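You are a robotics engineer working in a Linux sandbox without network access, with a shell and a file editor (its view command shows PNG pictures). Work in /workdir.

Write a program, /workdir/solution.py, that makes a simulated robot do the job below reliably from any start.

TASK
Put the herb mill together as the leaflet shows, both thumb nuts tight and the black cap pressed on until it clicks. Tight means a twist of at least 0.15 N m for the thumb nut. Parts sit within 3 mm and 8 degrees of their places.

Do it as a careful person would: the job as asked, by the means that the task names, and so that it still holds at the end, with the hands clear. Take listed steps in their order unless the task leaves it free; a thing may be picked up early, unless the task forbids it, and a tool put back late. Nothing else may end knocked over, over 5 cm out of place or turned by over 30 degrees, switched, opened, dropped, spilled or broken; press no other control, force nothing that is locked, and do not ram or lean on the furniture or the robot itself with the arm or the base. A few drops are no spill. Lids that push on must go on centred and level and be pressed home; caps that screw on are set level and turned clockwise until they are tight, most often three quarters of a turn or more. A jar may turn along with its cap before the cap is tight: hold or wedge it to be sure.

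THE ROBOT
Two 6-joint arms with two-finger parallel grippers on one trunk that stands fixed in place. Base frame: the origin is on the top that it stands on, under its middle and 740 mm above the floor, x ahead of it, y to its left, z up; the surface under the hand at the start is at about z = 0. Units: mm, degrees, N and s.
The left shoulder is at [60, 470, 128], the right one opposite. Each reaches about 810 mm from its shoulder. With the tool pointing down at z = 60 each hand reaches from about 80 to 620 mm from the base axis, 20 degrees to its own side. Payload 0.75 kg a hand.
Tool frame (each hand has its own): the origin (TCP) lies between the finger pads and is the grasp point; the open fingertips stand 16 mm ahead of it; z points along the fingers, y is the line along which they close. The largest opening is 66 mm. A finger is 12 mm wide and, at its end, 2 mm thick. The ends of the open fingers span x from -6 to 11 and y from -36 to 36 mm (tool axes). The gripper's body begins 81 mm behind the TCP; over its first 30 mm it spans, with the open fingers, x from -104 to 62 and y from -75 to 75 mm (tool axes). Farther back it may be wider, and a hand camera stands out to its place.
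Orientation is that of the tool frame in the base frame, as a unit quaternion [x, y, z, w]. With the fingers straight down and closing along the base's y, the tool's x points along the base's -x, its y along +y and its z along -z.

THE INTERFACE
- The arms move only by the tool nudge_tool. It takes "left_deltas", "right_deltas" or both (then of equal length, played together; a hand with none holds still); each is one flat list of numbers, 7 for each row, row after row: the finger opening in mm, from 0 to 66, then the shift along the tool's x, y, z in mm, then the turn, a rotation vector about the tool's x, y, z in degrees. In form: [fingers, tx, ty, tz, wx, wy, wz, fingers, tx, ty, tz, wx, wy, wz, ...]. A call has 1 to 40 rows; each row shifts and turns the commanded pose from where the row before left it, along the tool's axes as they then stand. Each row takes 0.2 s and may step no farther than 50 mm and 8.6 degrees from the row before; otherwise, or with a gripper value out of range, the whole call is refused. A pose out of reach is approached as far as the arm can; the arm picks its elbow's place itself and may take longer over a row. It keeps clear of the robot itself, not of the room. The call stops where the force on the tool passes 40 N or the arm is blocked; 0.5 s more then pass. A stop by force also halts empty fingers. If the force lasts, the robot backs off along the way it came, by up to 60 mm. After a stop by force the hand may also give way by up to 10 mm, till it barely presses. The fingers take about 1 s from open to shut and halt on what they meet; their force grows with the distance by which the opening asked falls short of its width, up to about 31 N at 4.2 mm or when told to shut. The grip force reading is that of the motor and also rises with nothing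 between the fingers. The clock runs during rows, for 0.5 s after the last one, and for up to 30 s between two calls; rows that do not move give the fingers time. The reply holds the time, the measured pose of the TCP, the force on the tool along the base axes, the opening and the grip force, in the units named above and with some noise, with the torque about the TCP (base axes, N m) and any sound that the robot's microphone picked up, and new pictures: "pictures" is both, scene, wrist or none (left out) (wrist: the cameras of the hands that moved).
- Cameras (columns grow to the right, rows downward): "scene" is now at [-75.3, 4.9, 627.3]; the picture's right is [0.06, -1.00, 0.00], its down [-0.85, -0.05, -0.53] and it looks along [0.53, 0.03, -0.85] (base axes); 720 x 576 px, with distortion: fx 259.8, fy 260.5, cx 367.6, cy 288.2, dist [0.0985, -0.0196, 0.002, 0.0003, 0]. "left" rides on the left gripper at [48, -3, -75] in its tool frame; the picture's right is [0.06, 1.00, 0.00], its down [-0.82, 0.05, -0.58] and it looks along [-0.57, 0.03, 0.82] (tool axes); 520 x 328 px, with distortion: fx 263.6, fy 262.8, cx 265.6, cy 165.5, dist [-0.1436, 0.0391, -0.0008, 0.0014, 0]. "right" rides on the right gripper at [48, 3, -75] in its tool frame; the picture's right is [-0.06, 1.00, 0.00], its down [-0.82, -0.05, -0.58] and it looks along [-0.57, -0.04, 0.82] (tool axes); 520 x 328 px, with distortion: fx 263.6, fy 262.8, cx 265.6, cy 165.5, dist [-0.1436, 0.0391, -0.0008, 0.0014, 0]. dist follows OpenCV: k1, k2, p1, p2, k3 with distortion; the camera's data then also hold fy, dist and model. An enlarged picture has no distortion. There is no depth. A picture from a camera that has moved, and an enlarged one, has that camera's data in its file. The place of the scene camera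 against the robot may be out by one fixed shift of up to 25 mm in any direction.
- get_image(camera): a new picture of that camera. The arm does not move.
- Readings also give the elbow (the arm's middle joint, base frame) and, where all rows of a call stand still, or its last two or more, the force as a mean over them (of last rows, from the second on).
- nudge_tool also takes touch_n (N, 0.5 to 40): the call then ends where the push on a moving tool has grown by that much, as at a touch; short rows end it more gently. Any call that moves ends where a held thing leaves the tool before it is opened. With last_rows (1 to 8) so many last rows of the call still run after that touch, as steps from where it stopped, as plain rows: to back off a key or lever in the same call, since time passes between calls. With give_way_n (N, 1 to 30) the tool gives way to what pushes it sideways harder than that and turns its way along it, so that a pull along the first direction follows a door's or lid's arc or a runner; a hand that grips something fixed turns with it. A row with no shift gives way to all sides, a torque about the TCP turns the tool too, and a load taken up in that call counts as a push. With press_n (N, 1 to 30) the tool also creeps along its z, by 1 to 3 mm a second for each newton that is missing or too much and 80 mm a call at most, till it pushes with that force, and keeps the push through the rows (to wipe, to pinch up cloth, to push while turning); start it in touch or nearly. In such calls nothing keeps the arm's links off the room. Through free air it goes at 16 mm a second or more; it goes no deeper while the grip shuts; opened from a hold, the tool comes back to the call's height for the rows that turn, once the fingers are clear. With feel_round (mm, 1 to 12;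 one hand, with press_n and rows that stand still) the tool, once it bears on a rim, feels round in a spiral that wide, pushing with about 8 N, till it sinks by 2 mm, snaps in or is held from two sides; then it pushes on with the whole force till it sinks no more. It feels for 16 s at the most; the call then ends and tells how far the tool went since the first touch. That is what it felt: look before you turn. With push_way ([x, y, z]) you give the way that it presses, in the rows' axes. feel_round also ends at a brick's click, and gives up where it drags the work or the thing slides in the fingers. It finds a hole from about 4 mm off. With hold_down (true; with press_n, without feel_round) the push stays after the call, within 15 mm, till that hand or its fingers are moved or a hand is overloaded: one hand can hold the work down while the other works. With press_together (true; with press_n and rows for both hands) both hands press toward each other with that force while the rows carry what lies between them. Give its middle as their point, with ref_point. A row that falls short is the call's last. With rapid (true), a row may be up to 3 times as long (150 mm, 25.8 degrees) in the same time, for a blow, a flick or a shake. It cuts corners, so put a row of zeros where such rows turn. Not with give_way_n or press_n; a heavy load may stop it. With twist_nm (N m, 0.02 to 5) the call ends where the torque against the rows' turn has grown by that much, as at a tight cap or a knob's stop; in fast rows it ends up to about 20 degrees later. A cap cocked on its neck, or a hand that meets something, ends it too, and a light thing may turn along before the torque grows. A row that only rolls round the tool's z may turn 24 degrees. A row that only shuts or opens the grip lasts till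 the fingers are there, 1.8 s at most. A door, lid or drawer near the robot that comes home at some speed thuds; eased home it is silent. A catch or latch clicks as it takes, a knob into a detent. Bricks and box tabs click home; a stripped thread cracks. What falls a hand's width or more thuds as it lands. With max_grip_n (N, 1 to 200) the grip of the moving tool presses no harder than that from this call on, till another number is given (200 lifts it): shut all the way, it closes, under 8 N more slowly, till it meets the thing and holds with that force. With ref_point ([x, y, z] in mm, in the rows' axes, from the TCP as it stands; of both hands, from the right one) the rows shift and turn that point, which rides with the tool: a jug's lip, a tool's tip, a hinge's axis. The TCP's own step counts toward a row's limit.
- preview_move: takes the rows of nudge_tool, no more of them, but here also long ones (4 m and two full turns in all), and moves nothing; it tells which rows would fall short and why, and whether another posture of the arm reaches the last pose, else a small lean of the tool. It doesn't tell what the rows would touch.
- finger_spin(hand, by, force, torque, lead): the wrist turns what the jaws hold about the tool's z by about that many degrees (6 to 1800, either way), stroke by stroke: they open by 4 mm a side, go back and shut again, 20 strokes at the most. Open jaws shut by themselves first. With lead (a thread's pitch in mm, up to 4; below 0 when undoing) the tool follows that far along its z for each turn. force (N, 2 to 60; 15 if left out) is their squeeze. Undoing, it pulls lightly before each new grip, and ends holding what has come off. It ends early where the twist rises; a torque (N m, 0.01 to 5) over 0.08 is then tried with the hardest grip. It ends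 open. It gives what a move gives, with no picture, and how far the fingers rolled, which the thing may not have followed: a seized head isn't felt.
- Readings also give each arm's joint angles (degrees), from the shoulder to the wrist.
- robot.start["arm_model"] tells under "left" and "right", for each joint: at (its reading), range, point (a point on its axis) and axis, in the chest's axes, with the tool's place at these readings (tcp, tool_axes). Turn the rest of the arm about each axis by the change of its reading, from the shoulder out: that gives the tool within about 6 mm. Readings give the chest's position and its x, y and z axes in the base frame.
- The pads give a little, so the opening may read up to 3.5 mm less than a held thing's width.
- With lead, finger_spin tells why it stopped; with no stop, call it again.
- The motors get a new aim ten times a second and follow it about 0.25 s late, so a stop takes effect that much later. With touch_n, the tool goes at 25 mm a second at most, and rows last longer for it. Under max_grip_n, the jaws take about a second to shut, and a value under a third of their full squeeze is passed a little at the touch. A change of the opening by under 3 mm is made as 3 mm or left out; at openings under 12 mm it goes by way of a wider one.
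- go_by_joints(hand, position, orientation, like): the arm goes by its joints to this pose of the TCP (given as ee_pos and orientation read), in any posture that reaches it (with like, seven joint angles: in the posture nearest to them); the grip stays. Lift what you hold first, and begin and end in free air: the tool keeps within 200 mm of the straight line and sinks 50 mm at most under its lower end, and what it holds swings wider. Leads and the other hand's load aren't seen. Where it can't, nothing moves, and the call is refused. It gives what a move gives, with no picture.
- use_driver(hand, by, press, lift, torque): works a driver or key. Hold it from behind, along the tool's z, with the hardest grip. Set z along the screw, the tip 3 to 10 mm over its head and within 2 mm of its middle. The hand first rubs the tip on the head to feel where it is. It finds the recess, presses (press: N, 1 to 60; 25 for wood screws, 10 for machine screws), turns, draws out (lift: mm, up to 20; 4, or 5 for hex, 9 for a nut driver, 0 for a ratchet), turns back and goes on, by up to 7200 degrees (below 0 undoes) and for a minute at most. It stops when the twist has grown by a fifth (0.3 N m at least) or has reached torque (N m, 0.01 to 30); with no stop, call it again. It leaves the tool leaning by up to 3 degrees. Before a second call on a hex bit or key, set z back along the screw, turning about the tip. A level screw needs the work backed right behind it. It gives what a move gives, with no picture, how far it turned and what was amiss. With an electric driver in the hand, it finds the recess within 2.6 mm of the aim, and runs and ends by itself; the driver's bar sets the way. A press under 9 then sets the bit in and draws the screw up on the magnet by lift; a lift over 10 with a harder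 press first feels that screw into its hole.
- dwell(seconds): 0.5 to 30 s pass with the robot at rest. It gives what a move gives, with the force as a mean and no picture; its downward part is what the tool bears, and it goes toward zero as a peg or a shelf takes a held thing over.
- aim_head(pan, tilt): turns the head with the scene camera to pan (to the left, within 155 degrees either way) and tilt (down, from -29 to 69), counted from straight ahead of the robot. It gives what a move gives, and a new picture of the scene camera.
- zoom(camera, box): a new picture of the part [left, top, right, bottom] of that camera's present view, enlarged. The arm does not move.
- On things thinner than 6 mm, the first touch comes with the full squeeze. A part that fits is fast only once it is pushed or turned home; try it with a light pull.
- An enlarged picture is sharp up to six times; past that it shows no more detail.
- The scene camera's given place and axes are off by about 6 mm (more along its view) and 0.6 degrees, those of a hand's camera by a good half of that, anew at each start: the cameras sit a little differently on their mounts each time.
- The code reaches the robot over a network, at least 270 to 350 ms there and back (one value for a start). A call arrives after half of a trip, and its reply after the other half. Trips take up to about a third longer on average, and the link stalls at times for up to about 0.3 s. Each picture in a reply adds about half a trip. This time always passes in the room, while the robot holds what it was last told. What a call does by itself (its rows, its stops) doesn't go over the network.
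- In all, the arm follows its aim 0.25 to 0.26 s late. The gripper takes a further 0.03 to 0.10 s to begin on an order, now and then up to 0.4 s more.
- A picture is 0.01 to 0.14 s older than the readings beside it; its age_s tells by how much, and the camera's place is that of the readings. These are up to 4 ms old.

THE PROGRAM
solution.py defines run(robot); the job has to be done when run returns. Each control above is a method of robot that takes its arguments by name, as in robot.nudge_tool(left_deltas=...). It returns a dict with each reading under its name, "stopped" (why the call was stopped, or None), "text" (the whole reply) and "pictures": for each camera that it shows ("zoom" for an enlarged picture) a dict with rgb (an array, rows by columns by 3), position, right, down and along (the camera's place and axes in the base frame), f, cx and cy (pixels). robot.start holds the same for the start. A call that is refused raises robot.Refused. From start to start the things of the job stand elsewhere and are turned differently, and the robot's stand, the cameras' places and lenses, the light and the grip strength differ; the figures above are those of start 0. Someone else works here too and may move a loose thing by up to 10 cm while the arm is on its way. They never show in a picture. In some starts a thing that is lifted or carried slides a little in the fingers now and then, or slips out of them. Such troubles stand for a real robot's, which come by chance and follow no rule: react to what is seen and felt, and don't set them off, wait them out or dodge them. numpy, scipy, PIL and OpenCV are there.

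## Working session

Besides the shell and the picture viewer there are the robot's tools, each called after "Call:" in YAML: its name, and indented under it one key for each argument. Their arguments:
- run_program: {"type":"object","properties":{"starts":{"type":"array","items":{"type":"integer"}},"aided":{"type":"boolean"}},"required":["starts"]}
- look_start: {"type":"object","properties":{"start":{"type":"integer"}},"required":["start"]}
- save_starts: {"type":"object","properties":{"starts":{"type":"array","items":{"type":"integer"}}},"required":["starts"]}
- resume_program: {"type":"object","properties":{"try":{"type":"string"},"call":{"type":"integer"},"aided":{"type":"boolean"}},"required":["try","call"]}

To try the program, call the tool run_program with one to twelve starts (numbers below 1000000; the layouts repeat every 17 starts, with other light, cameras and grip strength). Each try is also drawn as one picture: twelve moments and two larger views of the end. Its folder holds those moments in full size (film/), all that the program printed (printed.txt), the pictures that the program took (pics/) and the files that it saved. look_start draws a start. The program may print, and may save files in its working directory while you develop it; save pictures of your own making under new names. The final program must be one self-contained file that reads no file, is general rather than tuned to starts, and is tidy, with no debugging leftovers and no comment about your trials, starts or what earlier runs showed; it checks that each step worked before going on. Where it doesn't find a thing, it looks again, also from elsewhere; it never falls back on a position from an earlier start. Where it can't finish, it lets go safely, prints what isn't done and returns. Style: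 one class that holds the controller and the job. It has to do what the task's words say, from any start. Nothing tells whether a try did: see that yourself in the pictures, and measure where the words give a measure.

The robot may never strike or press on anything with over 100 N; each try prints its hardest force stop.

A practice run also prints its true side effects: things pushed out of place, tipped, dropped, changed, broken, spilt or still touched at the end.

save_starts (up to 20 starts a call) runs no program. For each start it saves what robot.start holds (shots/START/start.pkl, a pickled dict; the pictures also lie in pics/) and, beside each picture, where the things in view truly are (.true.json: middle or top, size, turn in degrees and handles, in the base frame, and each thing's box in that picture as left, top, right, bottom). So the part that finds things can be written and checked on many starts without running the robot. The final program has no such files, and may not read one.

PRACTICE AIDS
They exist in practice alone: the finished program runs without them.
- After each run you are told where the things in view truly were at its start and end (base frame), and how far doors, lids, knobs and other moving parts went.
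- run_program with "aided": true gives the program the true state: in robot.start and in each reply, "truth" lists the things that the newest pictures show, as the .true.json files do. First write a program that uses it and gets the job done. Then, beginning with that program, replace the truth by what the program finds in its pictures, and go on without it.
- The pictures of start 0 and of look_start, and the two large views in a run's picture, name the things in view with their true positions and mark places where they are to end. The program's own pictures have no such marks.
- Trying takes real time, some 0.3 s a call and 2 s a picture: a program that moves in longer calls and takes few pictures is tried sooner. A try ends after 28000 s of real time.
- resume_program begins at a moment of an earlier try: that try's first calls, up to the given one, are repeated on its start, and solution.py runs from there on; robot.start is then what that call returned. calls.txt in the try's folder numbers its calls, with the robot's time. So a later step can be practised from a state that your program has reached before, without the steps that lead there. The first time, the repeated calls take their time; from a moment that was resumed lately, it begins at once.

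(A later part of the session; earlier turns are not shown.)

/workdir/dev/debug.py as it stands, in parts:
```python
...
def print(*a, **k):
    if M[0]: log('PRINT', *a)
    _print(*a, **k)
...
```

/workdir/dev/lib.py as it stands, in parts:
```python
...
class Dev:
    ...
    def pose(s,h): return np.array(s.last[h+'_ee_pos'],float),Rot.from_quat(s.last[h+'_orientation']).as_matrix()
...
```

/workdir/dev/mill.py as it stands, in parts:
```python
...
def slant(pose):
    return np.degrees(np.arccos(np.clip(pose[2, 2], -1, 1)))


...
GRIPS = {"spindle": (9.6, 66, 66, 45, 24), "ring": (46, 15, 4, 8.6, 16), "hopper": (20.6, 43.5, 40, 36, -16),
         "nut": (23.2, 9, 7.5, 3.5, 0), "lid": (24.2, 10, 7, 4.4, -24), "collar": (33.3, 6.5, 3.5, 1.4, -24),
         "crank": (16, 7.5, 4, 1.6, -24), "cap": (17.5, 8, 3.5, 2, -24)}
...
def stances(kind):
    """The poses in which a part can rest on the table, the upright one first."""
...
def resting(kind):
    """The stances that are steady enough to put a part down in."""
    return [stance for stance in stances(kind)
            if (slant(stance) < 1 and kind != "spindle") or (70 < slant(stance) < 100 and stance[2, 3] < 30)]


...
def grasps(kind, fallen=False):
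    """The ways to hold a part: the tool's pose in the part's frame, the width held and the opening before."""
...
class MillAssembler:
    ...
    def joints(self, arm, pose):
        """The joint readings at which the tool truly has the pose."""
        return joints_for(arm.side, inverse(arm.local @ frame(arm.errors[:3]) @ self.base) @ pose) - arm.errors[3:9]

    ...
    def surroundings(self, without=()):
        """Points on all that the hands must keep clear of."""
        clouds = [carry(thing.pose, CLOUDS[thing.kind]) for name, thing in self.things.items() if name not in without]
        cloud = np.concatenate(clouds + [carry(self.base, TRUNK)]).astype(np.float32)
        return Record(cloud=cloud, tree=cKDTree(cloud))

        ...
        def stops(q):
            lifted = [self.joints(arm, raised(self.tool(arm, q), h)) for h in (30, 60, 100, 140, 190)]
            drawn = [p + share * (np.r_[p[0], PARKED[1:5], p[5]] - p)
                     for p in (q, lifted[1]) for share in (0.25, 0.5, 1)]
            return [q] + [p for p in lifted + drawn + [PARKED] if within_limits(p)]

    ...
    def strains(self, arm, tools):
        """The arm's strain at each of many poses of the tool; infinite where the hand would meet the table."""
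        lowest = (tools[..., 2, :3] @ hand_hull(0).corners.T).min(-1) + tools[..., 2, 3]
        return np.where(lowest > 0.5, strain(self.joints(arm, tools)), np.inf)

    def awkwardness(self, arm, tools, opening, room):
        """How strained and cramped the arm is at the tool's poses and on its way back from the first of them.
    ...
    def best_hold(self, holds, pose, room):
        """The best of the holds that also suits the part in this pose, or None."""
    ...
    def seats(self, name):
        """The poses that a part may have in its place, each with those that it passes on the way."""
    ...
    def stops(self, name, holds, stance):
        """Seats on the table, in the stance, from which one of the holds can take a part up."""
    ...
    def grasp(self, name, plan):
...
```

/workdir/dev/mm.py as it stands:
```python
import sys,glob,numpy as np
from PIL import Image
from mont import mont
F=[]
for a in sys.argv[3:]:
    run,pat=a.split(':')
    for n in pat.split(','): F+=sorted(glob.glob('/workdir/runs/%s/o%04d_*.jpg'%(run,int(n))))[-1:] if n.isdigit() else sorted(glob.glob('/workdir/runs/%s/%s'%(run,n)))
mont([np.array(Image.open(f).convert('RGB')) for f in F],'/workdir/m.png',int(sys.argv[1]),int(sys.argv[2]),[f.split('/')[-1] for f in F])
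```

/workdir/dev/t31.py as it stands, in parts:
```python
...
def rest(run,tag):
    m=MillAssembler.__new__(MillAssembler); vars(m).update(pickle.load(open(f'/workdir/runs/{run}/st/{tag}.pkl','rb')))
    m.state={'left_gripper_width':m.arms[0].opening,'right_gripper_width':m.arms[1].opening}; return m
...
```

Call:
run_program:
  starts: [17,18,19,20,21,22,23,26,27,28,29,30]
  aided: true

```text
start 17: the program ran to its end; ended at 1332 s after 567 calls; force stops 0; side effects: none; picture: runs/046_start17/film.png
truly, at the start (base frame, mm): mill box middle [182.0, 183.0, 19.0], turned 138.0 degrees; burr spindle middle [199.0, 79.0, 58.0], turned 59.0 degrees; burr ring middle [225.0, -64.0, 10.0], turned 167.0 degrees; mill hopper middle [428.0, 297.0, 24.0], turned 131.0 degrees; hopper lid middle [268.0, 396.0, 8.0], turned 68.0 degrees; setting collar middle [192.0, -374.0, 5.0], turned 9.0 degrees; crank handle middle [208.0, -218.0, 17.0], turned 106.0 degrees; thumb nut middle [453.0, -339.0, 7.0], turned -11.0 degrees; thumb nut middle [443.0, -225.0, 7.0], turned -4.0 degrees; spindle cap middle [443.0, -42.0, 8.0], turned 48.0 degrees; spindle rest middle [420.0, -130.0, 11.0], turned -90.0 degrees; leaflet middle [627.0, 26.0, 133.0], turned -90.0 degrees
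truly, at the end (base frame, mm): mill box middle [335.0, 30.0, 27.0], turned -90.0 degrees; burr spindle middle [349.0, 30.0, 111.0], turned 147.0 degrees; burr ring middle [350.0, 30.0, 78.0], turned -147.0 degrees; mill hopper middle [349.0, 30.0, 100.0], turned 90.0 degrees; hopper lid middle [349.0, 30.0, 132.0], turned 168.0 degrees; setting collar middle [349.0, 30.0, 144.0], turned -111.0 degrees; crank handle middle [347.0, -2.0, 165.0], turned -93.0 degrees; thumb nut middle [350.0, -30.0, 89.0], turned 57.0 degrees; thumb nut middle [350.0, 90.0, 89.0], turned 15.0 degrees; spindle cap middle [348.0, 29.0, 169.0], turned 38.0 degrees
Attempt 1 to fit the second nut failed: the second nut is not where it was.
The herb mill is put together.

start 18: the program ran to its end; ended at 1421 s after 599 calls; force stops 0; side effects: none; picture: runs/046_start18/film.png
truly, at the start (base frame, mm): mill box middle [135.0, 283.0, 19.0], turned -82.0 degrees; burr spindle middle [440.0, -6.0, 58.0], turned -59.0 degrees; burr ring middle [227.0, 189.0, 10.0], turned -55.0 degrees; mill hopper middle [385.0, 460.0, 24.0], turned 76.0 degrees; hopper lid middle [215.0, 396.0, 8.0], turned 151.0 degrees; setting collar middle [226.0, 59.0, 5.0], turned -54.0 degrees; crank handle middle [455.0, 146.0, 17.0], turned 160.0 degrees; thumb nut middle [244.0, -325.0, 7.0], turned 44.0 degrees; thumb nut middle [498.0, -4.0, 7.0], turned 121.0 degrees; spindle cap middle [300.0, -346.0, 8.0], turned 53.0 degrees
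truly, at the end (base frame, mm): mill box middle [135.0, 283.0, 19.0], turned -82.0 degrees; burr spindle middle [350.0, 80.0, 111.0], turned -88.0 degrees; burr ring middle [350.0, 80.0, 78.0], turned -9.0 degrees; mill hopper middle [349.0, 80.0, 100.0], turned -90.0 degrees; hopper lid middle [349.0, 80.0, 132.0], turned -105.0 degrees; setting collar middle [227.0, 61.0, 5.0], turned -57.0 degrees; crank handle middle [455.0, 146.0, 17.0], turned 160.0 degrees; thumb nut middle [350.0, 140.0, 89.0], turned -35.0 degrees; thumb nut middle [350.0, 20.0, 89.0], turned 169.0 degrees; spindle cap middle [300.0, -346.0, 8.0], turned 53.0 degrees
Attempt 1 to fit the first nut failed: the first nut is not where it was.
Attempt 1 to fit the second nut failed: the second nut does not get tight.
Attempt 1 to fit the collar failed: the collar slipped out of the fingers.
Attempt 2 to fit the collar failed: no hand can bring the collar to its place.
Attempt 3 to fit the collar failed: no hand can bring the collar to its place.
Attempt 4 to fit the collar failed: no hand can bring the collar to its place.
Giving up: it was not possible to fit the collar.
Not done: collar, crank, cap, box.

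start 19: the program ran to its end; ended at 1457 s after 628 calls; force stops 10, the hardest at 40 N; side effects: hm drawer is still touched; picture: runs/046_start19/film.png
truly, at the start (base frame, mm): mill box middle [350.0, 251.0, 19.0], turned -70.0 degrees; burr spindle middle [343.0, 167.0, 58.0], turned -142.0 degrees; burr ring middle [359.0, -283.0, 10.0], turned -108.0 degrees; mill hopper middle [559.0, 344.0, 24.0], turned 126.0 degrees; hopper lid middle [239.0, 402.0, 8.0], turned 176.0 degrees; setting collar middle [261.0, -264.0, 5.0], turned -103.0 degrees; crank handle middle [417.0, -465.0, 17.0], turned 43.0 degrees; thumb nut middle [403.0, -392.0, 7.0], turned -158.0 degrees; thumb nut middle [184.0, -57.0, 7.0], turned 16.0 degrees; spindle cap middle [226.0, -25.0, 8.0], turned -159.0 degrees; spindle rest middle [420.0, -130.0, 11.0], turned -90.0 degrees; leaflet middle [600.0, 7.0, 133.0], turned -80.0 degrees
truly, at the end (base frame, mm): mill box middle [328.0, 30.0, 28.0], turned -92.0 degrees; burr spindle middle [350.0, 29.0, 111.0], turned -91.0 degrees; mill hopper middle [350.0, 29.0, 100.0], turned 90.0 degrees; hopper lid middle [349.0, 29.0, 132.0], turned -78.0 degrees; setting collar middle [349.0, 29.0, 144.0], turned -179.0 degrees; crank handle middle [348.0, -2.0, 165.0], turned -92.0 degrees; thumb nut middle [350.0, -30.0, 89.0], turned -84.0 degrees; thumb nut middle [350.0, 90.0, 89.0], turned 1.0 degrees; spindle cap middle [349.0, 29.0, 169.0], turned -174.0 degrees; spindle rest middle [420.0, -130.0, 11.0], turned -90.0 degrees; leaflet middle [600.0, 7.0, 133.0], turned -80.0 degrees
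Attempt 1 to fit the first nut failed: the first nut does not run down its stud.
Attempt 2 to fit the first nut failed: the first nut slipped out of the fingers.
Attempt 1 to fit the box failed: the left arm was stopped: stopped in row 8 (left hand): the force on the tool passed its limit at 40 N (the readings are from after the stop); the commanded pose is now the measured one.
Attempt 2 to fit the box failed: the left arm was stopped: stopped in row 7 (left hand): the force on the tool passed its limit at 40 N (the readings are from after the stop); the commanded pose is now the measured one.
Attempt 3 to fit the box failed: the left arm was stopped: stopped in row 7 (left hand): the force on the tool passed its limit at 40 N (the readings are from after the stop); the commanded pose is now the measured one.
Attempt 4 to fit the box failed: the left arm was stopped: stopped in row 7 (left hand): the force on the tool passed its limit at 40 N (the readings are from after the stop); the commanded pose is now the measured one.
Attempt 5 to fit the box failed: the left arm was stopped: stopped in row 7 (left hand): the force on the tool passed its limit at 40 N (the readings are from after the stop); the commanded pose is now the measured one.
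Attempt 6 to fit the box failed: the left arm was stopped: stopped in row 7 (left hand): the force on the tool passed its limit at 40 N (the readings are from after the stop); the commanded pose is now the measured one.
Attempt 7 to fit the box failed: the left arm was stopped: stopped in row 7 (left hand): the force on the tool passed its limit at 40 N (the readings are from after the stop); the commanded pose is now the measured one.
Attempt 8 to fit the box failed: the left arm was stopped: stopped in row 8 (left hand): the force on the tool passed its limit at 40 N (the readings are from after the stop); the commanded pose is now the measured one.
Attempt 9 to fit the box failed: the left arm was stopped: stopped in row 7 (left hand): the force on the tool passed its limit at 40 N (the readings are from after the stop); the commanded pose is now the measured one.
Giving up: it was not possible to fit the box.
Not done: box.

start 20: the program ran to its end; ended at 1207 s after 501 calls; force stops 0; side effects: none; picture: runs/046_start20/film.png
truly, at the start (base frame, mm): mill box middle [208.0, 121.0, 19.0], turned 71.0 degrees; burr spindle middle [486.0, -112.0, 58.0], turned 164.0 degrees; burr ring middle [338.0, -116.0, 10.0], turned -105.0 degrees; mill hopper middle [463.0, 61.0, 24.0], turned 86.0 degrees; hopper lid middle [312.0, 251.0, 8.0], turned 37.0 degrees; setting collar middle [436.0, -292.0, 5.0], turned 113.0 degrees; crank handle middle [336.0, -243.0, 17.0], turned 114.0 degrees; thumb nut middle [273.0, -197.0, 7.0], turned 85.0 degrees; thumb nut middle [248.0, -64.0, 7.0], turned -82.0 degrees; spindle cap middle [224.0, -22.0, 8.0], turned 61.0 degrees; spindle rest middle [420.0, -130.0, 11.0], turned -90.0 degrees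; leaflet middle [631.0, -1.0, 133.0], turned -88.0 degrees
truly, at the end (base frame, mm): mill box middle [336.0, 30.0, 27.0], turned -90.0 degrees; burr ring middle [350.0, 30.0, 78.0], turned -164.0 degrees; mill hopper middle [351.0, 30.0, 100.0], turned 90.0 degrees; hopper lid middle [350.0, 29.0, 132.0], turned 110.0 degrees; setting collar middle [350.0, 29.0, 144.0], turned -98.0 degrees; crank handle middle [349.0, -2.0, 165.0], turned -93.0 degrees; thumb nut middle [350.0, -30.0, 89.0], turned 128.0 degrees; thumb nut middle [350.0, 90.0, 89.0], turned -99.0 degrees; spindle cap middle [350.0, 29.0, 169.0], turned -14.0 degrees
The herb mill is put together.

start 21: the program ran to its end; ended at 448 s after 181 calls; force stops 0; side effects: none; picture: runs/046_start21/film.png
truly, at the start (base frame, mm): mill box middle [222.0, 169.0, 19.0], turned -30.0 degrees; burr spindle middle [298.0, -148.0, 58.0], turned 79.0 degrees; burr ring middle [197.0, -279.0, 10.0], turned 58.0 degrees; mill hopper middle [387.0, 413.0, 24.0], turned 125.0 degrees; hopper lid middle [404.0, 228.0, 8.0], turned -173.0 degrees; setting collar middle [159.0, 22.0, 5.0], turned 126.0 degrees; crank handle middle [452.0, -32.0, 17.0], turned 51.0 degrees; thumb nut middle [403.0, -260.0, 7.0], turned -144.0 degrees; thumb nut middle [373.0, -383.0, 7.0], turned 112.0 degrees; spindle cap middle [333.0, 134.0, 8.0], turned 157.0 degrees; spindle rest middle [420.0, -130.0, 11.0], turned -90.0 degrees; leaflet middle [639.0, 30.0, 133.0], turned -90.0 degrees
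truly, at the end (base frame, mm): mill box middle [222.0, 169.0, 19.0], turned -30.0 degrees; burr spindle middle [350.0, 30.0, 111.0], turned 4.0 degrees; burr ring middle [350.0, 29.0, 78.0], turned -31.0 degrees; mill hopper middle [350.0, 29.0, 100.0], turned -90.0 degrees; hopper lid middle [404.0, 228.0, 8.0], turned -173.0 degrees; setting collar middle [159.0, 22.0, 5.0], turned 126.0 degrees; crank handle middle [452.0, -32.0, 17.0], turned 51.0 degrees; thumb nut middle [403.0, -260.0, 7.0], turned -144.0 degrees; thumb nut middle [406.0, -368.0, 7.0], turned -99.0 degrees; spindle cap middle [333.0, 134.0, 8.0], turned 157.0 degrees
Attempt 1 to fit the first nut failed: the first nut slipped out of the fingers.
Attempt 2 to fit the first nut failed: no hand can bring the first nut to its place.
Attempt 3 to fit the first nut failed: no hand can bring the first nut to its place.
Attempt 4 to fit the first nut failed: no hand can bring the first nut to its place.
Giving up: it was not possible to fit the first nut.
Not done: first nut, second nut, lid, collar, crank, cap, box.

start 22: the program ran to its end; ended at 1296 s after 549 calls; force stops 0; side effects: none; picture: runs/046_start22/film.png
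truly, at the start (base frame, mm): mill box middle [196.0, 236.0, 19.0], turned 134.0 degrees; burr spindle middle [426.0, 35.0, 58.0], turned -169.0 degrees; burr ring middle [168.0, 91.0, 10.0], turned -112.0 degrees; mill hopper middle [396.0, 284.0, 24.0], turned -107.0 degrees; hopper lid middle [206.0, 411.0, 8.0], turned 126.0 degrees; setting collar middle [114.0, -185.0, 5.0], turned 154.0 degrees; crank handle middle [113.0, -3.0, 17.0], turned 180.0 degrees; thumb nut middle [335.0, -252.0, 7.0], turned 58.0 degrees; thumb nut middle [161.0, -132.0, 7.0], turned 86.0 degrees; spindle cap middle [341.0, -348.0, 8.0], turned 32.0 degrees
truly, at the end (base frame, mm): mill box middle [285.0, 79.0, 27.0], turned -89.0 degrees; mill hopper middle [300.0, 80.0, 100.0], turned -90.0 degrees; hopper lid middle [299.0, 80.0, 132.0], turned -148.0 degrees; setting collar middle [299.0, 80.0, 144.0], turned 61.0 degrees; crank handle middle [297.0, 49.0, 165.0], turned -94.0 degrees; thumb nut middle [300.0, 20.0, 89.0], turned 115.0 degrees; thumb nut middle [300.0, 140.0, 89.0], turned 43.0 degrees; spindle cap middle [299.0, 80.0, 169.0], turned -13.0 degrees
The herb mill is put together.

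start 23: the program ran to its end; ended at 1346 s after 577 calls; force stops 0; side effects: none; picture: runs/046_start23/film.png
truly, at the start (base frame, mm): mill box middle [205.0, 331.0, 19.0], turned -62.0 degrees; burr spindle middle [407.0, 56.0, 58.0], turned -104.0 degrees; burr ring middle [175.0, 15.0, 10.0], turned 176.0 degrees; mill hopper middle [418.0, 437.0, 24.0], turned -160.0 degrees; hopper lid middle [232.0, 461.0, 8.0], turned 178.0 degrees; setting collar middle [361.0, -225.0, 5.0], turned -103.0 degrees; crank handle middle [181.0, -237.0, 17.0], turned -9.0 degrees; thumb nut middle [183.0, -154.0, 7.0], turned 12.0 degrees; thumb nut middle [65.0, -274.0, 7.0], turned 65.0 degrees; spindle cap middle [214.0, 191.0, 8.0], turned -170.0 degrees; spindle rest middle [370.0, -80.0, 11.0], turned -90.0 degrees; leaflet middle [582.0, 97.0, 133.0], turned -90.0 degrees
truly, at the end (base frame, mm): mill box middle [286.0, 80.0, 27.0], turned -90.0 degrees; burr spindle middle [300.0, 80.0, 111.0], turned 150.0 degrees; mill hopper middle [300.0, 80.0, 100.0], turned -89.0 degrees; hopper lid middle [300.0, 80.0, 132.0], turned -91.0 degrees; setting collar middle [300.0, 80.0, 144.0], turned -146.0 degrees; crank handle middle [300.0, 49.0, 165.0], turned -90.0 degrees; thumb nut middle [300.0, 20.0, 89.0], turned 28.0 degrees; thumb nut middle [300.0, 140.0, 89.0], turned 17.0 degrees; spindle cap middle [300.0, 80.0, 169.0], turned -140.0 degrees
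Attempt 1 to fit the ring failed: the ring slipped out of the fingers.
The herb mill is put together.

start 26: the program ran to its end; ended at 1347 s after 552 calls; force stops 1, the hardest at 40 N; side effects: none; picture: runs/046_start26/film.png
truly, at the start (base frame, mm): mill box middle [182.0, 72.0, 19.0], turned 136.0 degrees; burr spindle middle [481.0, 117.0, 58.0], turned -7.0 degrees; burr ring middle [343.0, -88.0, 10.0], turned -11.0 degrees; mill hopper middle [428.0, 240.0, 24.0], turned 67.0 degrees; hopper lid middle [282.0, 430.0, 8.0], turned 67.0 degrees; setting collar middle [302.0, -156.0, 5.0], turned -150.0 degrees; crank handle middle [377.0, -223.0, 17.0], turned 105.0 degrees; thumb nut middle [533.0, -254.0, 7.0], turned -128.0 degrees; thumb nut middle [248.0, -91.0, 7.0], turned -111.0 degrees; spindle cap middle [446.0, -295.0, 8.0], turned -7.0 degrees; spindle rest middle [420.0, -130.0, 11.0], turned -90.0 degrees; leaflet middle [639.0, 30.0, 133.0], turned -90.0 degrees
truly, at the end (base frame, mm): mill box middle [336.0, 29.0, 27.0], turned -90.0 degrees; burr spindle middle [350.0, 31.0, 111.0], turned -36.0 degrees; burr ring middle [350.0, 31.0, 78.0], turned -66.0 degrees; mill hopper middle [350.0, 31.0, 100.0], turned 90.0 degrees; hopper lid middle [349.0, 31.0, 132.0], turned 171.0 degrees; setting collar middle [349.0, 31.0, 144.0], turned 149.0 degrees; crank handle middle [348.0, 0.0, 165.0], turned -92.0 degrees; thumb nut middle [350.0, -30.0, 89.0], turned -74.0 degrees; thumb nut middle [350.0, 90.0, 89.0], turned -133.0 degrees; spindle cap middle [349.0, 31.0, 169.0], turned 83.0 degrees
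The herb mill is put together.

start 27: the program ran to its end; ended at 1496 s after 644 calls; force stops 0; side effects: none; picture: runs/046_start27/film.png
truly, at the start (base frame, mm): mill box middle [162.0, 315.0, 19.0], turned -33.0 degrees; burr spindle middle [446.0, 7.0, 58.0], turned -74.0 degrees; burr ring middle [205.0, 115.0, 10.0], turned -15.0 degrees; mill hopper middle [341.0, 388.0, 24.0], turned 47.0 degrees; hopper lid middle [328.0, 244.0, 8.0], turned 47.0 degrees; setting collar middle [346.0, -62.0, 5.0], turned -18.0 degrees; crank handle middle [225.0, -139.0, 17.0], turned -118.0 degrees; thumb nut middle [249.0, -294.0, 7.0], turned -107.0 degrees; thumb nut middle [228.0, -25.0, 7.0], turned 22.0 degrees; spindle cap middle [306.0, -291.0, 8.0], turned 102.0 degrees; leaflet middle [616.0, 100.0, 133.0], turned -84.0 degrees
truly, at the end (base frame, mm): mill box middle [336.0, 79.0, 27.0], turned -90.0 degrees; burr spindle middle [349.0, 80.0, 111.0], turned -155.0 degrees; mill hopper middle [349.0, 80.0, 100.0], turned 90.0 degrees; hopper lid middle [349.0, 80.0, 132.0], turned 123.0 degrees; setting collar middle [349.0, 80.0, 144.0], turned -109.0 degrees; crank handle middle [346.0, 49.0, 165.0], turned -94.0 degrees; thumb nut middle [350.0, 140.0, 89.0], turned 172.0 degrees; thumb nut middle [350.0, 20.0, 89.0], turned 14.0 degrees; spindle cap middle [349.0, 80.0, 169.0], turned 43.0 degrees
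Attempt 1 to fit the first nut failed: the first nut is not where it was.
The herb mill is put together.

start 28: the program ran to its end; ended at 1398 s after 588 calls; force stops 0; side effects: none; picture: runs/046_start28/film.png
truly, at the start (base frame, mm): mill box middle [81.0, 263.0, 19.0], turned -24.0 degrees; burr spindle middle [481.0, -277.0, 58.0], turned -125.0 degrees; burr ring middle [323.0, -304.0, 10.0], turned 174.0 degrees; mill hopper middle [381.0, 237.0, 24.0], turned 114.0 degrees; hopper lid middle [153.0, 51.0, 8.0], turned -18.0 degrees; setting collar middle [286.0, -138.0, 5.0], turned -19.0 degrees; crank handle middle [122.0, -268.0, 17.0], turned 14.0 degrees; thumb nut middle [428.0, -197.0, 7.0], turned 71.0 degrees; thumb nut middle [128.0, -69.0, 7.0], turned 122.0 degrees; spindle cap middle [288.0, -86.0, 8.0], turned 97.0 degrees; spindle rest middle [370.0, -130.0, 11.0], turned -90.0 degrees; leaflet middle [569.0, -22.0, 133.0], turned -91.0 degrees
truly, at the end (base frame, mm): mill box middle [286.0, 31.0, 27.0], turned -90.0 degrees; burr ring middle [300.0, 30.0, 78.0], turned 114.0 degrees; mill hopper middle [299.0, 31.0, 100.0], turned -90.0 degrees; hopper lid middle [299.0, 31.0, 132.0], turned -1.0 degrees; setting collar middle [299.0, 31.0, 144.0], turned -64.0 degrees; crank handle middle [298.0, 0.0, 165.0], turned -92.0 degrees; thumb nut middle [300.0, -30.0, 89.0], turned 130.0 degrees; thumb nut middle [300.0, 90.0, 89.0], turned 137.0 degrees; spindle cap middle [299.0, 30.0, 169.0], turned 67.0 degrees
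Attempt 1 to fit the first nut failed: the first nut is not where it was.
The herb mill is put together.

start 29: the program ran to its end; ended at 1279 s after 559 calls; force stops 0; side effects: none; picture: runs/046_start29/film.png
truly, at the start (base frame, mm): mill box middle [247.0, 172.0, 19.0], turned 167.0 degrees; burr spindle middle [150.0, -238.0, 58.0], turned -150.0 degrees; burr ring middle [326.0, -143.0, 10.0], turned -108.0 degrees; mill hopper middle [338.0, 348.0, 24.0], turned 85.0 degrees; hopper lid middle [138.0, 301.0, 8.0], turned 103.0 degrees; setting collar middle [193.0, -57.0, 5.0], turned 152.0 degrees; crank handle middle [226.0, 23.0, 17.0], turned 154.0 degrees; thumb nut middle [247.0, -255.0, 7.0], turned 170.0 degrees; thumb nut middle [292.0, -375.0, 7.0], turned -70.0 degrees; spindle cap middle [305.0, -439.0, 8.0], turned 95.0 degrees; spindle rest middle [420.0, -130.0, 11.0], turned -90.0 degrees; leaflet middle [580.0, 144.0, 133.0], turned -103.0 degrees
truly, at the end (base frame, mm): mill box middle [335.0, 31.0, 27.0], turned -90.0 degrees; burr ring middle [350.0, 30.0, 78.0], turned -167.0 degrees; mill hopper middle [351.0, 29.0, 100.0], turned -90.0 degrees; hopper lid middle [351.0, 29.0, 132.0], turned -122.0 degrees; setting collar middle [351.0, 29.0, 144.0], turned 169.0 degrees; crank handle middle [349.0, -2.0, 165.0], turned -93.0 degrees; thumb nut middle [350.0, -30.0, 89.0], turned -144.0 degrees; thumb nut middle [350.0, 90.0, 89.0], turned -73.0 degrees; spindle cap middle [351.0, 28.0, 169.0], turned -23.0 degrees
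The herb mill is put together.

start 30: the program ran to its end; ended at 1719 s after 779 calls; force stops 0; side effects: none; picture: runs/046_start30/film.png
truly, at the start (base frame, mm): mill box middle [142.0, 248.0, 19.0], turned 125.0 degrees; burr spindle middle [167.0, -146.0, 58.0], turned 3.0 degrees; burr ring middle [367.0, -191.0, 10.0], turned 40.0 degrees; mill hopper middle [425.0, 236.0, 24.0], turned -103.0 degrees; hopper lid middle [352.0, 399.0, 8.0], turned 116.0 degrees; setting collar middle [354.0, -306.0, 5.0], turned 106.0 degrees; crank handle middle [114.0, -199.0, 17.0], turned -73.0 degrees; thumb nut middle [564.0, -216.0, 7.0], turned 70.0 degrees; thumb nut middle [252.0, -303.0, 7.0], turned -37.0 degrees; spindle cap middle [366.0, -256.0, 8.0], turned 165.0 degrees; spindle rest middle [420.0, -80.0, 11.0], turned -90.0 degrees; leaflet middle [628.0, 156.0, 133.0], turned -95.0 degrees
truly, at the end (base frame, mm): mill box middle [336.0, 79.0, 27.0], turned -90.0 degrees; burr ring middle [350.0, 80.0, 78.0], turned -8.0 degrees; mill hopper middle [350.0, 80.0, 100.0], turned 90.0 degrees; hopper lid middle [350.0, 80.0, 132.0], turned -135.0 degrees; setting collar middle [350.0, 79.0, 144.0], turned 60.0 degrees; crank handle middle [349.0, 48.0, 165.0], turned -90.0 degrees; thumb nut middle [350.0, 20.0, 89.0], turned 138.0 degrees; thumb nut middle [350.0, 140.0, 89.0], turned -147.0 degrees; spindle cap middle [349.0, 79.0, 169.0], turned 136.0 degrees
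Attempt 1 to fit the ring failed: the ring is not where it was.
Attempt 1 to fit the hopper failed: the hopper slipped out of the fingers.
Attempt 1 to fit the second nut failed: no hand can bring the second nut to its place.
Attempt 2 to fit the second nut failed: the second nut slipped out of the fingers.
The herb mill is put together.
```

```bash
cd /workdir/runs; for s in 17 20 22 23 26 27 28 29 30 19; do echo -n "$s: "; grep "^END" 046_start$s/log.txt | python3 -c "
import sys,ast
d=ast.literal_eval(sys.stdin.read()[4:]); print([(n.split()[-1],t) for n,c,y,t in d if t])"; done; ls 046_start17 | grep -v "^o0" | head -20; cat 046_start17/printed.txt | tail -5
```

```text
17: [('spindle', 1), ('handle', 2), ('cap', 1)]
20: [('spindle', 1), ('handle', 2), ('cap', 1)]
22: [('handle', 2), ('cap', 1)]
23: [('handle', 2)]
26: [('spindle', 1), ('handle', 2), ('cap', 1)]
27: [('spindle', 1), ('handle', 2), ('cap', 1)]
28: [('handle', 2)]
29: [('handle', 2), ('cap', 1)]
30: [('handle', 2), ('cap', 1)]
19: [('box', 1), ('spindle', 1), ('handle', 2), ('cap', 1)]
calls.txt
film
film.png
log.txt
pics
printed.txt
solution.py
st
Attempt 1 to fit the second nut failed: the second nut is not where it was.
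The herb mill is put together.
```

```bash
cd /workdir/runs; echo 18; grep -n -A22 "PLAN collar" 046_start18/log.txt | cut -c1-250 | head -50; echo 21;  grep -n -A30 "PLAN first nut" 046_start21/log.txt | cut -c1-250 | head -40
```

```text
18
318:PLAN collar left cost 1.6 lean 16 to [  0.   0. 139.] w 33.3 [array([ 66.,  19., 108.,   7.,  39., 149.]), array([  59.,   18.,   81.,  -15.,   70., -132.])]
319- #564 inspect collar q 0.93/1.00 [-125.3  -19.2    1. ] t0.1 y-0.0 | true [-124.  -21.    0.] t0 y-54
320- #566 inspect collar q 0.97/1.00 [-125.3  -19.3   -0.4] t0.3 y0.0 | true [-124.  -21.    0.] t0 y-54
321- #569 settle t1326 tool [-125.1  -16.    19.1] F [ 0.6 -1.5 -2. ] Mz -0.04 w 47.1 lag [-0.1 -1.5 -0.7  0.3 -0.2  0. ]
322-  #571 nudge_tool stopped in row 9 (left hand): the held thing left the tool; the commanded pose is now the measured one
323-PRINT Attempt 1 to fit the collar failed: the collar slipped out of the fingers.
324-=== checkpoint trouble571 call 571 clock 1329.7 cpu 96
325- #573 let_go t1334 tool [-121.8   -6.8   99. ] F [-1.   0.1 -2.6] Mz -0.04 w 0.0 lag [-0.3 -0.7 -0.4 -0.1 -0.2  0.2]
326- #582 FOUND collar by head q 0.90/1.00 [-123.6  -19.4   10. ] t180.0 y180.0 | true [-123.  -19.    0.] t0 y-57
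327- #585 FOUND collar by hand q 0.87/1.00 [-120.8  -22.    10. ] t178.7 y-180.0 | true [-123.  -19.    0.] t0 y-57
328-STOCK {'box': '[-214.9  202.2    0. ] t0.4 y8.2', 'spindle rest': '[  69.  -159.7    0. ] t0.1 y89.8', 'cap': '[ -49.8 -425.2    0. ] t0.0 y-0.0', 'crank': '[133.7  57.6   0. ] t0.0 y160.3', 'collar': '[-120.8  -22.    10. ] t178.7 y-180.0'} miss
329-=== checkpoint stock585 call 585 clock 1358.9 cpu 103
330-PRINT Attempt 2 to fit the collar failed: no hand can bring the collar to its place.
331-=== checkpoint trouble585 call 585 clock 1358.9 cpu 117
332-STOCK {'box': '[-214.9  202.2    0. ] t0.4 y8.2', 'spindle rest': '[  69.  -159.7    0. ] t0.2 y89.8', 'cap': '[ -49.8 -425.3    0. ] t0.0 y-0.0', 'crank': '[133.7  57.6   0. ] t0.0 y160.3', 'collar': '[-123.6  -19.4   10. ] t178.7 y-180.0'} miss
333-=== checkpoint stock592 call 592 clock 1380.9 cpu 119
334-PRINT Attempt 3 to fit the collar failed: no hand can bring the collar to its place.
335-=== checkpoint trouble592 call 592 clock 1380.9 cpu 134
336-STOCK {'box': '[-214.9  202.2    0. ] t0.5 y8.2', 'spindle rest': '[  69.1 -159.7    0. ] t0.2 y89.8', 'cap': '[ -49.8 -425.2    0. ] t0.0 y-0.0', 'crank': '[133.7  57.6   0. ] t0.0 y160.3', 'collar': '[-123.6  -19.4   10. ] t178.7 y-180.0'} miss
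337-=== checkpoint stock598 call 598 clock 1380.9 cpu 135
338-PRINT Attempt 4 to fit the collar failed: no hand can bring the collar to its place.
339-PRINT Giving up: it was not possible to fit the collar.
340-PRINT Not done: collar, crank, cap, box.
21
72:PLAN first nut right cost 5.4 lean 0 to [  0. -60.  82.] w 23.2 [array([ 16.,   9., 121.,  -1.,  52.,   3.]), array([ 56.,  39.,  55.,  -1.,  89., -32.])]
73- #148 inspect nut q 0.91/1.00 [  23.5 -414.9   -2.7] t0.1 y-0.0 | true [  23. -413.    0.] t0 y112
74- #150 inspect nut q 0.90/1.00 [  23.2 -414.6   -0.1] t0.2 y-0.0 | true [  23. -413.    0.] t0 y112
75- #151 settle t324 tool [  23.  -414.    19.2] F [ 0.8 -0.3  1.9] Mz 0.03 w 37.1 lag [ 0.4  0.1 -0.4 -0.4 -0.   0.5]
76- #154 regard nut q 0.74/1.00 [  19.6 -415.2   24.5] t0.6 y-0.0 | true [  20. -414.   24.] t1 y112
77- #154 regard nut q 0.75/1.00 [  19.8 -415.2   24.4] t0.3 y-0.0 | true [  20. -414.   24.] t1 y112
78-  #155 nudge_tool stopped in row 7 (right hand): the held thing left the tool; the commanded pose is now the measured one
79-PRINT Attempt 1 to fit the first nut failed: the first nut slipped out of the fingers.
80-=== checkpoint trouble155 call 155 clock 332.3 cpu 38
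81- #164 FOUND first nut by head q 0.93/1.00 [  55.8 -397.4   14. ] t180.0 y-180.0 | true [  56. -398.    0.] t180 y-99
82- #167 FOUND first nut by hand q 0.84/1.00 [  55.3 -398.2   14. ] t178.6 y-180.0 | true [  56. -398.    0.] t180 y-99
83-STOCK {'box': '[-128.5  139.2    0. ] t0.1 y59.7', 'lid': '[ 53.  198.2   0. ] t0.1 y-0.0', 'spindle rest': '[  69.1 -159.8    0. ] t0.1 y-0.1', 'crank': '[ 83.  -85.8   0. ] t0.0 y51.1', 'collar': '[-191.6   -8.     0. ] t0.0 y-0.0', 'second nut'
84-=== checkpoint stock167 call 167 clock 359.1 cpu 49
85-PRINT Attempt 2 to fit the first nut failed: no hand can bring the first nut to its place.
86-=== checkpoint trouble167 call 167 clock 359.1 cpu 70
87-STOCK {'box': '[-128.6  139.1    0. ] t0.2 y59.7', 'lid': '[ 53.  198.2   0. ] t0.1 y-0.0', 'spindle rest': '[  69.1 -159.8    0. ] t0.1 y-0.1', 'crank': '[ 83.  -85.8   0. ] t0.0 y51.1', 'collar': '[-191.6   -8.     0. ] t0.0 y-0.0', 'second nut'
88-=== checkpoint stock174 call 174 clock 386.6 cpu 73
89-PRINT Attempt 3 to fit the first nut failed: no hand can bring the first nut to its place.
90-=== checkpoint trouble174 call 174 clock 386.6 cpu 95
91-STOCK {'box': '[-128.6  139.     0. ] t0.3 y59.6', 'lid': '[ 53.  198.2   0. ] t0.2 y-0.0', 'spindle rest': '[  69.1 -159.8    0. ] t0.1 y-0.1', 'crank': '[ 83.  -85.8   0. ] t0.1 y51.1', 'collar': '[-191.6   -8.     0. ] t0.0 y-0.0', 'second nut'
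92-=== checkpoint stock180 call 180 clock 386.6 cpu 98
93-PRINT Attempt 4 to fit the first nut failed: no hand can bring the first nut to its place.
94-PRINT Giving up: it was not possible to fit the first nut.
95-PRINT Not done: first nut, second nut, lid, collar, crank, cap, box.
96-END [('mill box', [222.0, 169.0, 19.0], -30.0, 0), ('burr spindle', [350.0, 30.0, 111.0], 4.0, 0), ('burr ring', [350.0, 29.0, 78.0], -31.0, 0), ('mill hopper', [350.0, 29.0, 100.0], -90.0, 0), ('hopper lid', [404.0, 228.0, 8.0], -173.0, 0), ('set
```

```bash
cd /workdir/dev; cat t31.py h.py t26.py; python3 mm.py 2 700 046_start18:582,585 046_start18:564,566
```

```text
from h import *
def rest(run,tag):
    m=MillAssembler.__new__(MillAssembler); vars(m).update(pickle.load(open(f'/workdir/runs/{run}/st/{tag}.pkl','rb')))
    m.state={'left_gripper_width':m.arms[0].opening,'right_gripper_width':m.arms[1].opening}; return m
if __name__=='__main__':
    m=rest('043_start11','572')
    print(brief(m.things['box'].pose))
    d=m.things['box'].pose[0,3]+102
    arm,tool_at=m.plan_push(d)
    for at in np.linspace(d,88,6):
        T=tool_at(at); print(arm.side,round(at),'tip',carry(T,UP*16),'z',T[:3,2],'y',T[:3,1],m.joints(arm,T).round())
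    for run,tag in (('043_start1',None),('043_start13',None),('043_start5',None)):
        os.system(f"grep 'PLAN.*nut\|PRINT\|inspect nut\|STOCK' ../runs/{run}/log.txt | cut -c1-200 | head -24; echo")
# offline helper: from h import *
import sys; sys.path.insert(0,'/workdir/dev')
exec(open('/workdir/dev/mill.py').read()); exec(open('/workdir/dev/debug.py').read())
from mont import mont
def load(p): return pickle.load(open('/workdir/runs/'+p if p.endswith('.pkl') else '/workdir/runs/'+p+'/data.pkl','rb'))
import glob
class Fake:
    Refused=Exception
def offline(layout):
    """a controller with true things, no robot"""
    D=load(glob.glob('/workdir/runs/01[89]_start%d'%layout)[0].split('/')[-1]); r=Fake(); r.start=pickle.load(open('/workdir/shots/%d/start.pkl'%layout,'rb'))
    m=MillAssembler(r); m.base=frame(np.r_[-mill_xy(D['base']),0]); m.things=dict(mill=Record(kind='mill',pose=HOME),**true_things(D['truth0'],D['base']))
    m.things.setdefault('spindle rest',Record(kind='rest',pose=frame([70,-160,0]))); m.things.setdefault('leaflet',Record(kind='leaflet',pose=frame([287,0,0])))
    for a in m.arms: a.q=PARKED.copy()
    return m
from h import *
import time,sys
for L in map(int,sys.argv[1:]):
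  m=offline(L); s='L%d:'%L; t=time.time()
  for n in ORDER:
    k=KIND[n]
    if n not in m.things: s+=' %s?'%n; m.things[n]=Record(kind=k,pose=m.seats(n)[0].pose); m.fitted.append(n); continue
    if k=='box': seats=[seat_at(slot(depth), slot(-12), raised(slot(-12), 70), cost=150 / depth) for depth in (16, 24, 36, 48)]
    else: seats=m.seats(n)
    ch=[g for g in grasps(k) if k!='nut' or slant(g.pose)>179]
    E=m.holds(n,seats,ch); p=m.best_hold(E,m.things[n].pose,m.surroundings([n])); s+=' '+n[:3]+':'
    if not p and E:
      try: r=m.plan_relay(n,E); s+='R%.0f,'%r.cost; p=m.best_hold(E,r.seat.pose,m.surroundings([n]))
      except Trouble: s+='NORELAY'
    s+='%s%.0f/%.0f'%(p.arm.side[0],p.cost,180-slant(p.grasp.pose)) if p else 'NONE(%d)'%len(E)
    if k=='box':
      d=p.seat.pose[0,3]+102 if p else 24
      if p: s+=' w%.0f d%.0f'%(p.grasp.width,d)
      try: a,w=m.plan_push(n,d); s+=' push '+a.side[0]
      except Trouble: s+=' NOPUSH'
    m.things[n].pose=p.seat.pose if p else seats[0].pose; m.fitted.append(n)
  print(s,'%.0fs'%(time.time()-t),flush=True)
```

View /workdir/m.png

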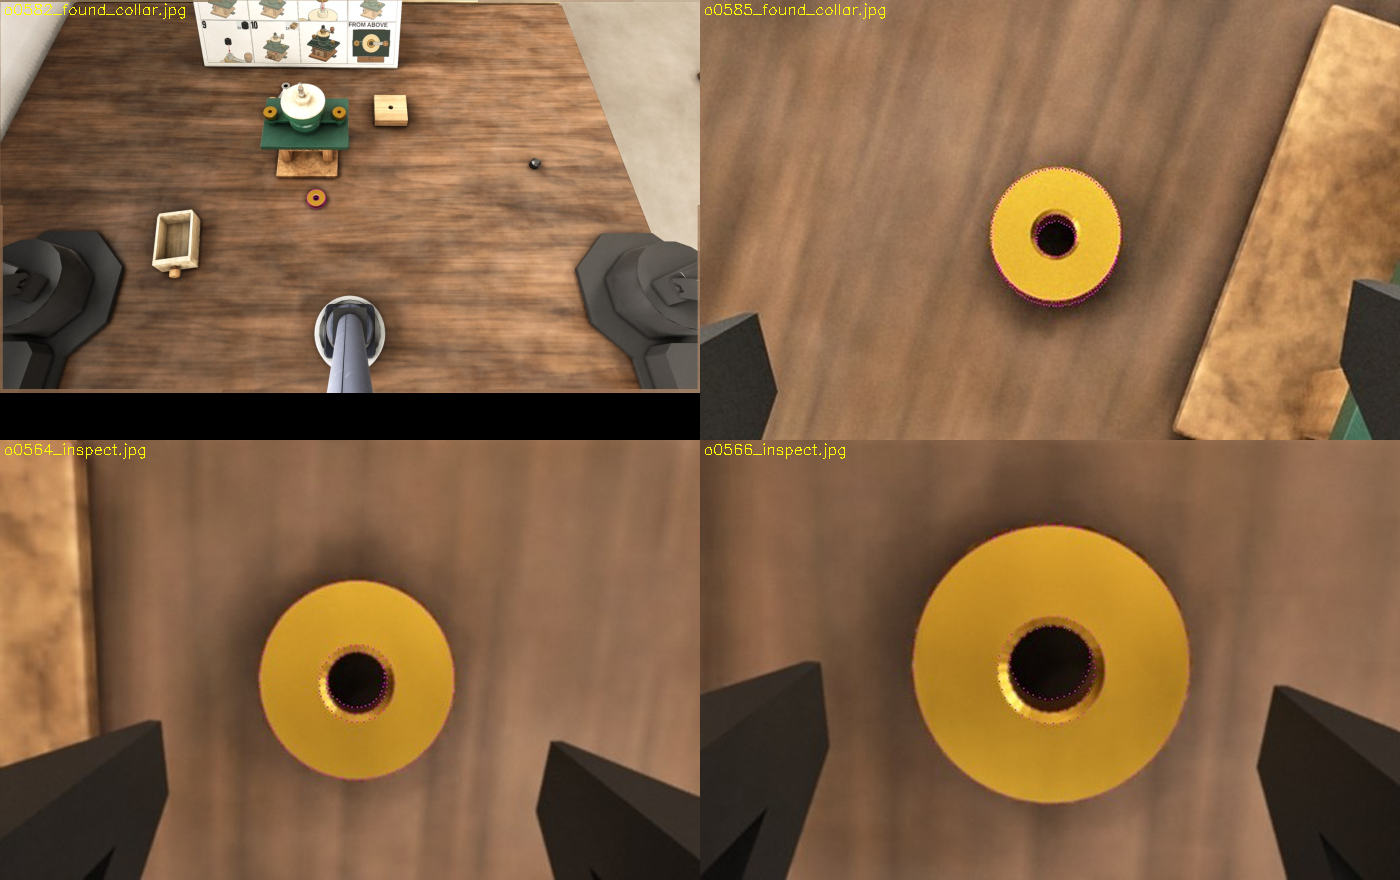

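```bash
cd /workdir/dev; cat > t32.py <<'E'
from t31 import *
for k in GRIPS.keys()|{'box'}:
    print(k,[(round(slant(s)),round(s[2,3])) for s in stances(k)],'rest',[round(slant(s)) for s in resting(k)], sorted({(round(180-slant(g.pose))*(1 if g.pose[2,0]>=0 else -1)) for g in grasps(k,True)}))
m=rest('046_start21','stock167'); n='first nut'
ch=[g for g in grasps('nut') if slant(g.pose)>179]
E=m.holds(n,m.seats(n),ch); print(len(E))
holds=E
for lev in range(3):
    t=time.time(); stops=[s for st in resting('nut') for s in m.stops(n,holds,st)]
    print(lev,len(stops),{(round(slant(s.pose)),tuple(s.pose[:2,3].round())) for s in stops})
    holds=m.holds(n,stops,grasps('nut',True)); print('  holds',len(holds),{(h.arm.side[0],round(180-slant(h.grasp.pose)),h.grasp.pose[2,0]>0,round(slant(h.seat.pose))) for h in holds},time.time()-t)
    print(m.best_hold(holds,m.things[n].pose,m.surroundings([n])))
for a in m.arms:
    for g in grasps('nut',True):
        if slant(g.pose)<80:
            T=m.things[n].pose@g.pose; s=m.strains(a,T[None])[0]
            if s<np.inf: print(a.side,round(slant(g.pose)),g.pose[2,0]>0,m.joints(a,T).round(),s,m.awkwardness(a,[T],g.opening,m.surroundings([n])))
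E
python3 t32.py
```

```text
crank [(0, 0), (74, 9), (74, 9), (161, 14), (152, 15), (152, 15)] rest [0, 74, 74] [-132, -124, -90, -56, -48, -40, -32, -24, -16, -8, 0, 8, 16, 24, 32, 40, 48, 56, 90, 124, 132]
ring [(0, 0), (180, 20), (90, 23)] rest [0, 90] [-132, -124, -90, -56, -48, -40, -32, -24, -16, -8, 0, 8, 16, 24, 32, 40, 48, 56, 90, 124, 132]
nut [(0, 0), (180, 14), (44, 5), (90, 12)] rest [0, 90] [-132, -124, -90, -56, -48, -40, -32, -24, -16, -8, 0, 8, 16, 24, 32, 40, 48, 56, 90, 124, 132]
hopper [(0, 0), (180, 48), (77, 27), (77, 27), (77, 27), (77, 27), (120, 55), (120, 55), (120, 55), (120, 55)] rest [0, 77, 77, 77, 77] [-40, -32, -24, -16, -8, 0, 8, 16, 24, 32, 40]
collar [(0, 0), (180, 10), (90, 16)] rest [0, 90] [-132, -124, -90, -56, -48, -40, -32, -24, -16, -8, 0, 8, 16, 24, 32, 40, 48, 56, 90, 124, 132]
spindle [(0, 0), (97, 17)] rest [97] [-132, -124, -90, -56, -48, -40, -32, -24, -16, -8, 0, 8, 16, 24, 32, 40, 48, 56, 90, 124, 132]
cap [(0, 0), (180, 15), (90, 9), (136, 14)] rest [0, 90] [-132, -124, -90, -56, -48, -40, -32, -24, -16, -8, 0, 8, 16, 24, 32, 40, 48, 56, 90, 124, 132]
lid [(0, 0), (180, 15)] rest [0] [-56, -48, -40, -32, -24, -16, -8, 0, 8, 16, 24, 32, 40, 48, 56]
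box [(0, 0), (180, 38), (90, 29), (90, 29), (90, 52), (90, 52)] rest [0, 90, 90] [-63, -56, -49, -42, -35, -28, -21, -14, -7, 0, 7, 14, 21, 28, 35, 42, 49, 56, 63]
48
0 72 {(0, (np.float64(-159.0), np.float64(-86.0))), (0, (np.float64(-159.0), np.float64(-56.0))), (0, (np.float64(-189.0), np.float64(-85.0))), (0, (np.float64(-129.0), np.float64(-26.0))), (0, (np.float64(-128.0), np.float64(4.0))), (0, (np.float64(-129.0), np.float64(-56.0)))}
  holds 624 {('r', 24, np.True_, 0), ('l', 40, np.True_, 0), ('l', 24, np.True_, 0), ('r', 8, np.True_, 0), ('l', 32, np.False_, 0), ('l', 16, np.True_, 0), ('r', 48, np.False_, 0), ('r', 32, np.False_, 0), ('l', 8, np.False_, 0), ('r', 16, np.False_, 0), ('r', 40, np.False_, 0), ('r', 0, np.False_, 0), ('r', 24, np.False_, 0), ('l', 40, np.False_, 0), ('l', 24, np.False_, 0), ('r', 32, np.True_, 0), ('r', 8, np.False_, 0), ('l', 48, np.False_, 0), ('l', 32, np.True_, 0), ('r', 16, np.True_, 0), ('l', 16, np.False_, 0), ('l', 0, np.False_, 0), ('l', 8, np.True_, 0), ('r', 40, np.True_, 0)} 4.458866834640503
None
1 93 {(0, (np.float64(-219.0), np.float64(-55.0))), (90, (np.float64(-219.0), np.float64(-55.0))), (90, (np.float64(-159.0), np.float64(-86.0))), (90, (np.float64(-129.0), np.float64(-56.0))), (0, (np.float64(-189.0), np.float64(-85.0))), (0, (np.float64(-219.0), np.float64(-85.0))), (0, (np.float64(-129.0), np.float64(-26.0))), (90, (np.float64(-129.0), np.float64(-26.0))), (90, (np.float64(-219.0), np.float64(-85.0))), (90, (np.float64(-189.0), np.float64(-85.0))), (0, (np.float64(-128.0), np.float64(4.0))), (0, (np.float64(-129.0), np.float64(-56.0)))}
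  holds 666 {('r', 24, np.True_, 0), ('l', 124, np.False_, 90), ('l', 90, np.False_, 90), ('l', 40, np.True_, 0), ('r', 132, np.True_, 90), ('l', 24, np.True_, 0), ('r', 8, np.True_, 0), ('l', 32, np.False_, 0), ('l', 16, np.True_, 0), ('r', 48, np.False_, 0), ('r', 32, np.False_, 0), ('l', 8, np.False_, 0), ('r', 16, np.False_, 0), ('r', 48, np.True_, 90), ('l', 132, np.True_, 90), ('r', 90, np.False_, 90), ('r', 56, np.False_, 90), ('l', 56, np.True_, 90), ('r', 40, np.False_, 0), ('r', 132, np.False_, 90), ('r', 124, np.True_, 90), ('r', 0, np.False_, 0), ('l', 90, np.True_, 90), ('r', 24, np.False_, 0), ('l', 40, np.False_, 0), ('l', 24, np.False_, 0), ('r', 32, np.True_, 0), ('l', 132, np.False_, 90), ('l', 124, np.True_, 90), ('r', 8, np.False_, 0), ('l', 48, np.False_, 0), ('l', 32, np.True_, 0), ('r', 56, np.True_, 90), ('l', 48, np.True_, 90), ('r', 16, np.True_, 0), ('r', 124, np.False_, 90), ('l', 56, np.False_, 90), ('r', 90, np.True_, 90), ('l', 16, np.False_, 0), ('l', 0, np.False_, 0), ('l', 8, np.True_, 0), ('r', 40, np.True_, 0)} 5.8854734897613525
None
2 144 {(0, (np.float64(-219.0), np.float64(-55.0))), (90, (np.float64(-219.0), np.float64(-55.0))), (90, (np.float64(-129.0), np.float64(-56.0))), (0, (np.float64(-189.0), np.float64(-85.0))), (0, (np.float64(-219.0), np.float64(-85.0))), (0, (np.float64(-129.0), np.float64(-26.0))), (90, (np.float64(-129.0), np.float64(-26.0))), (90, (np.float64(-219.0), np.float64(-85.0))), (90, (np.float64(-189.0), np.float64(-85.0))), (0, (np.float64(-128.0), np.float64(4.0))), (90, (np.float64(-128.0), np.float64(4.0))), (0, (np.float64(-129.0), np.float64(-56.0)))}
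  holds 676 {('r', 24, np.True_, 0), ('l', 124, np.False_, 90), ('l', 90, np.False_, 90), ('l', 40, np.True_, 0), ('r', 90, np.True_, 90), ('l', 24, np.True_, 0), ('r', 132, np.True_, 90), ('r', 8, np.True_, 0), ('l', 32, np.False_, 0), ('l', 16, np.True_, 0), ('r', 48, np.False_, 0), ('r', 32, np.False_, 0), ('l', 8, np.False_, 0), ('r', 16, np.False_, 0), ('r', 48, np.True_, 90), ('l', 132, np.True_, 90), ('r', 90, np.False_, 90), ('r', 56, np.False_, 90), ('l', 56, np.True_, 90), ('r', 40, np.False_, 0), ('r', 132, np.False_, 90), ('r', 124, np.True_, 90), ('r', 0, np.False_, 0), ('l', 90, np.True_, 90), ('r', 24, np.False_, 0), ('l', 40, np.False_, 0), ('l', 24, np.False_, 0), ('r', 32, np.True_, 0), ('l', 132, np.False_, 90), ('l', 124, np.True_, 90), ('r', 8, np.False_, 0), ('l', 48, np.False_, 0), ('l', 32, np.True_, 0), ('r', 56, np.True_, 90), ('r', 16, np.True_, 0), ('r', 124, np.False_, 90), ('l', 56, np.False_, 90), ('l', 48, np.True_, 90), ('l', 16, np.False_, 0), ('l', 0, np.False_, 0), ('l', 8, np.True_, 0), ('r', 40, np.True_, 0)} 9.424453258514404
None
right 48 True [ 40.  12. 135. -81.  47. 139.] 1.0422331004790581 1.0422331004790581
right 48 True [ 42.  17. 126. -65.  57. 137.] 0.5680102669851357 0.5680102669851357
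right 48 True [ 41.  22. 117. -54.  67. 138.] 0.3597594463229718 0.3597594463229718
right 48 True [ 39.  27. 107. -45.  77. 140.] 0.3065307380895574 inf
right 48 True [ 37.  32.  98. -38.  86. 144.] 0.37562412317497884 inf
right 48 True [ 33.  37.  89. -30.  95. 149.] 0.6668798566658733 2.130828604085095
right 48 True [ 29.  41.  81. -23. 103. 155.] 1.342289378424577 2.4658965333156755
right 48 True [ 25.  44.  74. -16. 109. 163.] 2.7325819769276825 inf
right 48 True [   7.   45.   75.   16.  109. -159.] 2.288911683889268 inf
right 48 True [   3.   41.   81.   23.  103. -151.] 1.162355958869811 2.2614892057286857
right 48 True [  -1.   37.   89.   30.   95. -145.] 0.5848812472513996 0.9797047449674415
right 48 True [  -4.   33.   98.   38.   86. -140.] 0.3355599174967715 inf
right 48 True [  -7.   28.  108.   45.   77. -136.] 0.28409546298222554 inf
right 48 True [  -9.   23.  118.   55.   68. -134.] 0.34854207427740264 inf
right 48 True [  -9.   18.  127.   66.   58. -133.] 0.56403300463861 inf
right 48 True [  -7.   13.  136.   81.   48. -135.] 1.038882589096443 inf/workdir/dev/t31.py:13: SyntaxWarning: invalid escape sequence '\|'
  os.system(f"grep 'PLAN.*nut\|PRINT\|inspect nut\|STOCK' ../runs/{run}/log.txt | cut -c1-200 | head -24; echo")
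```

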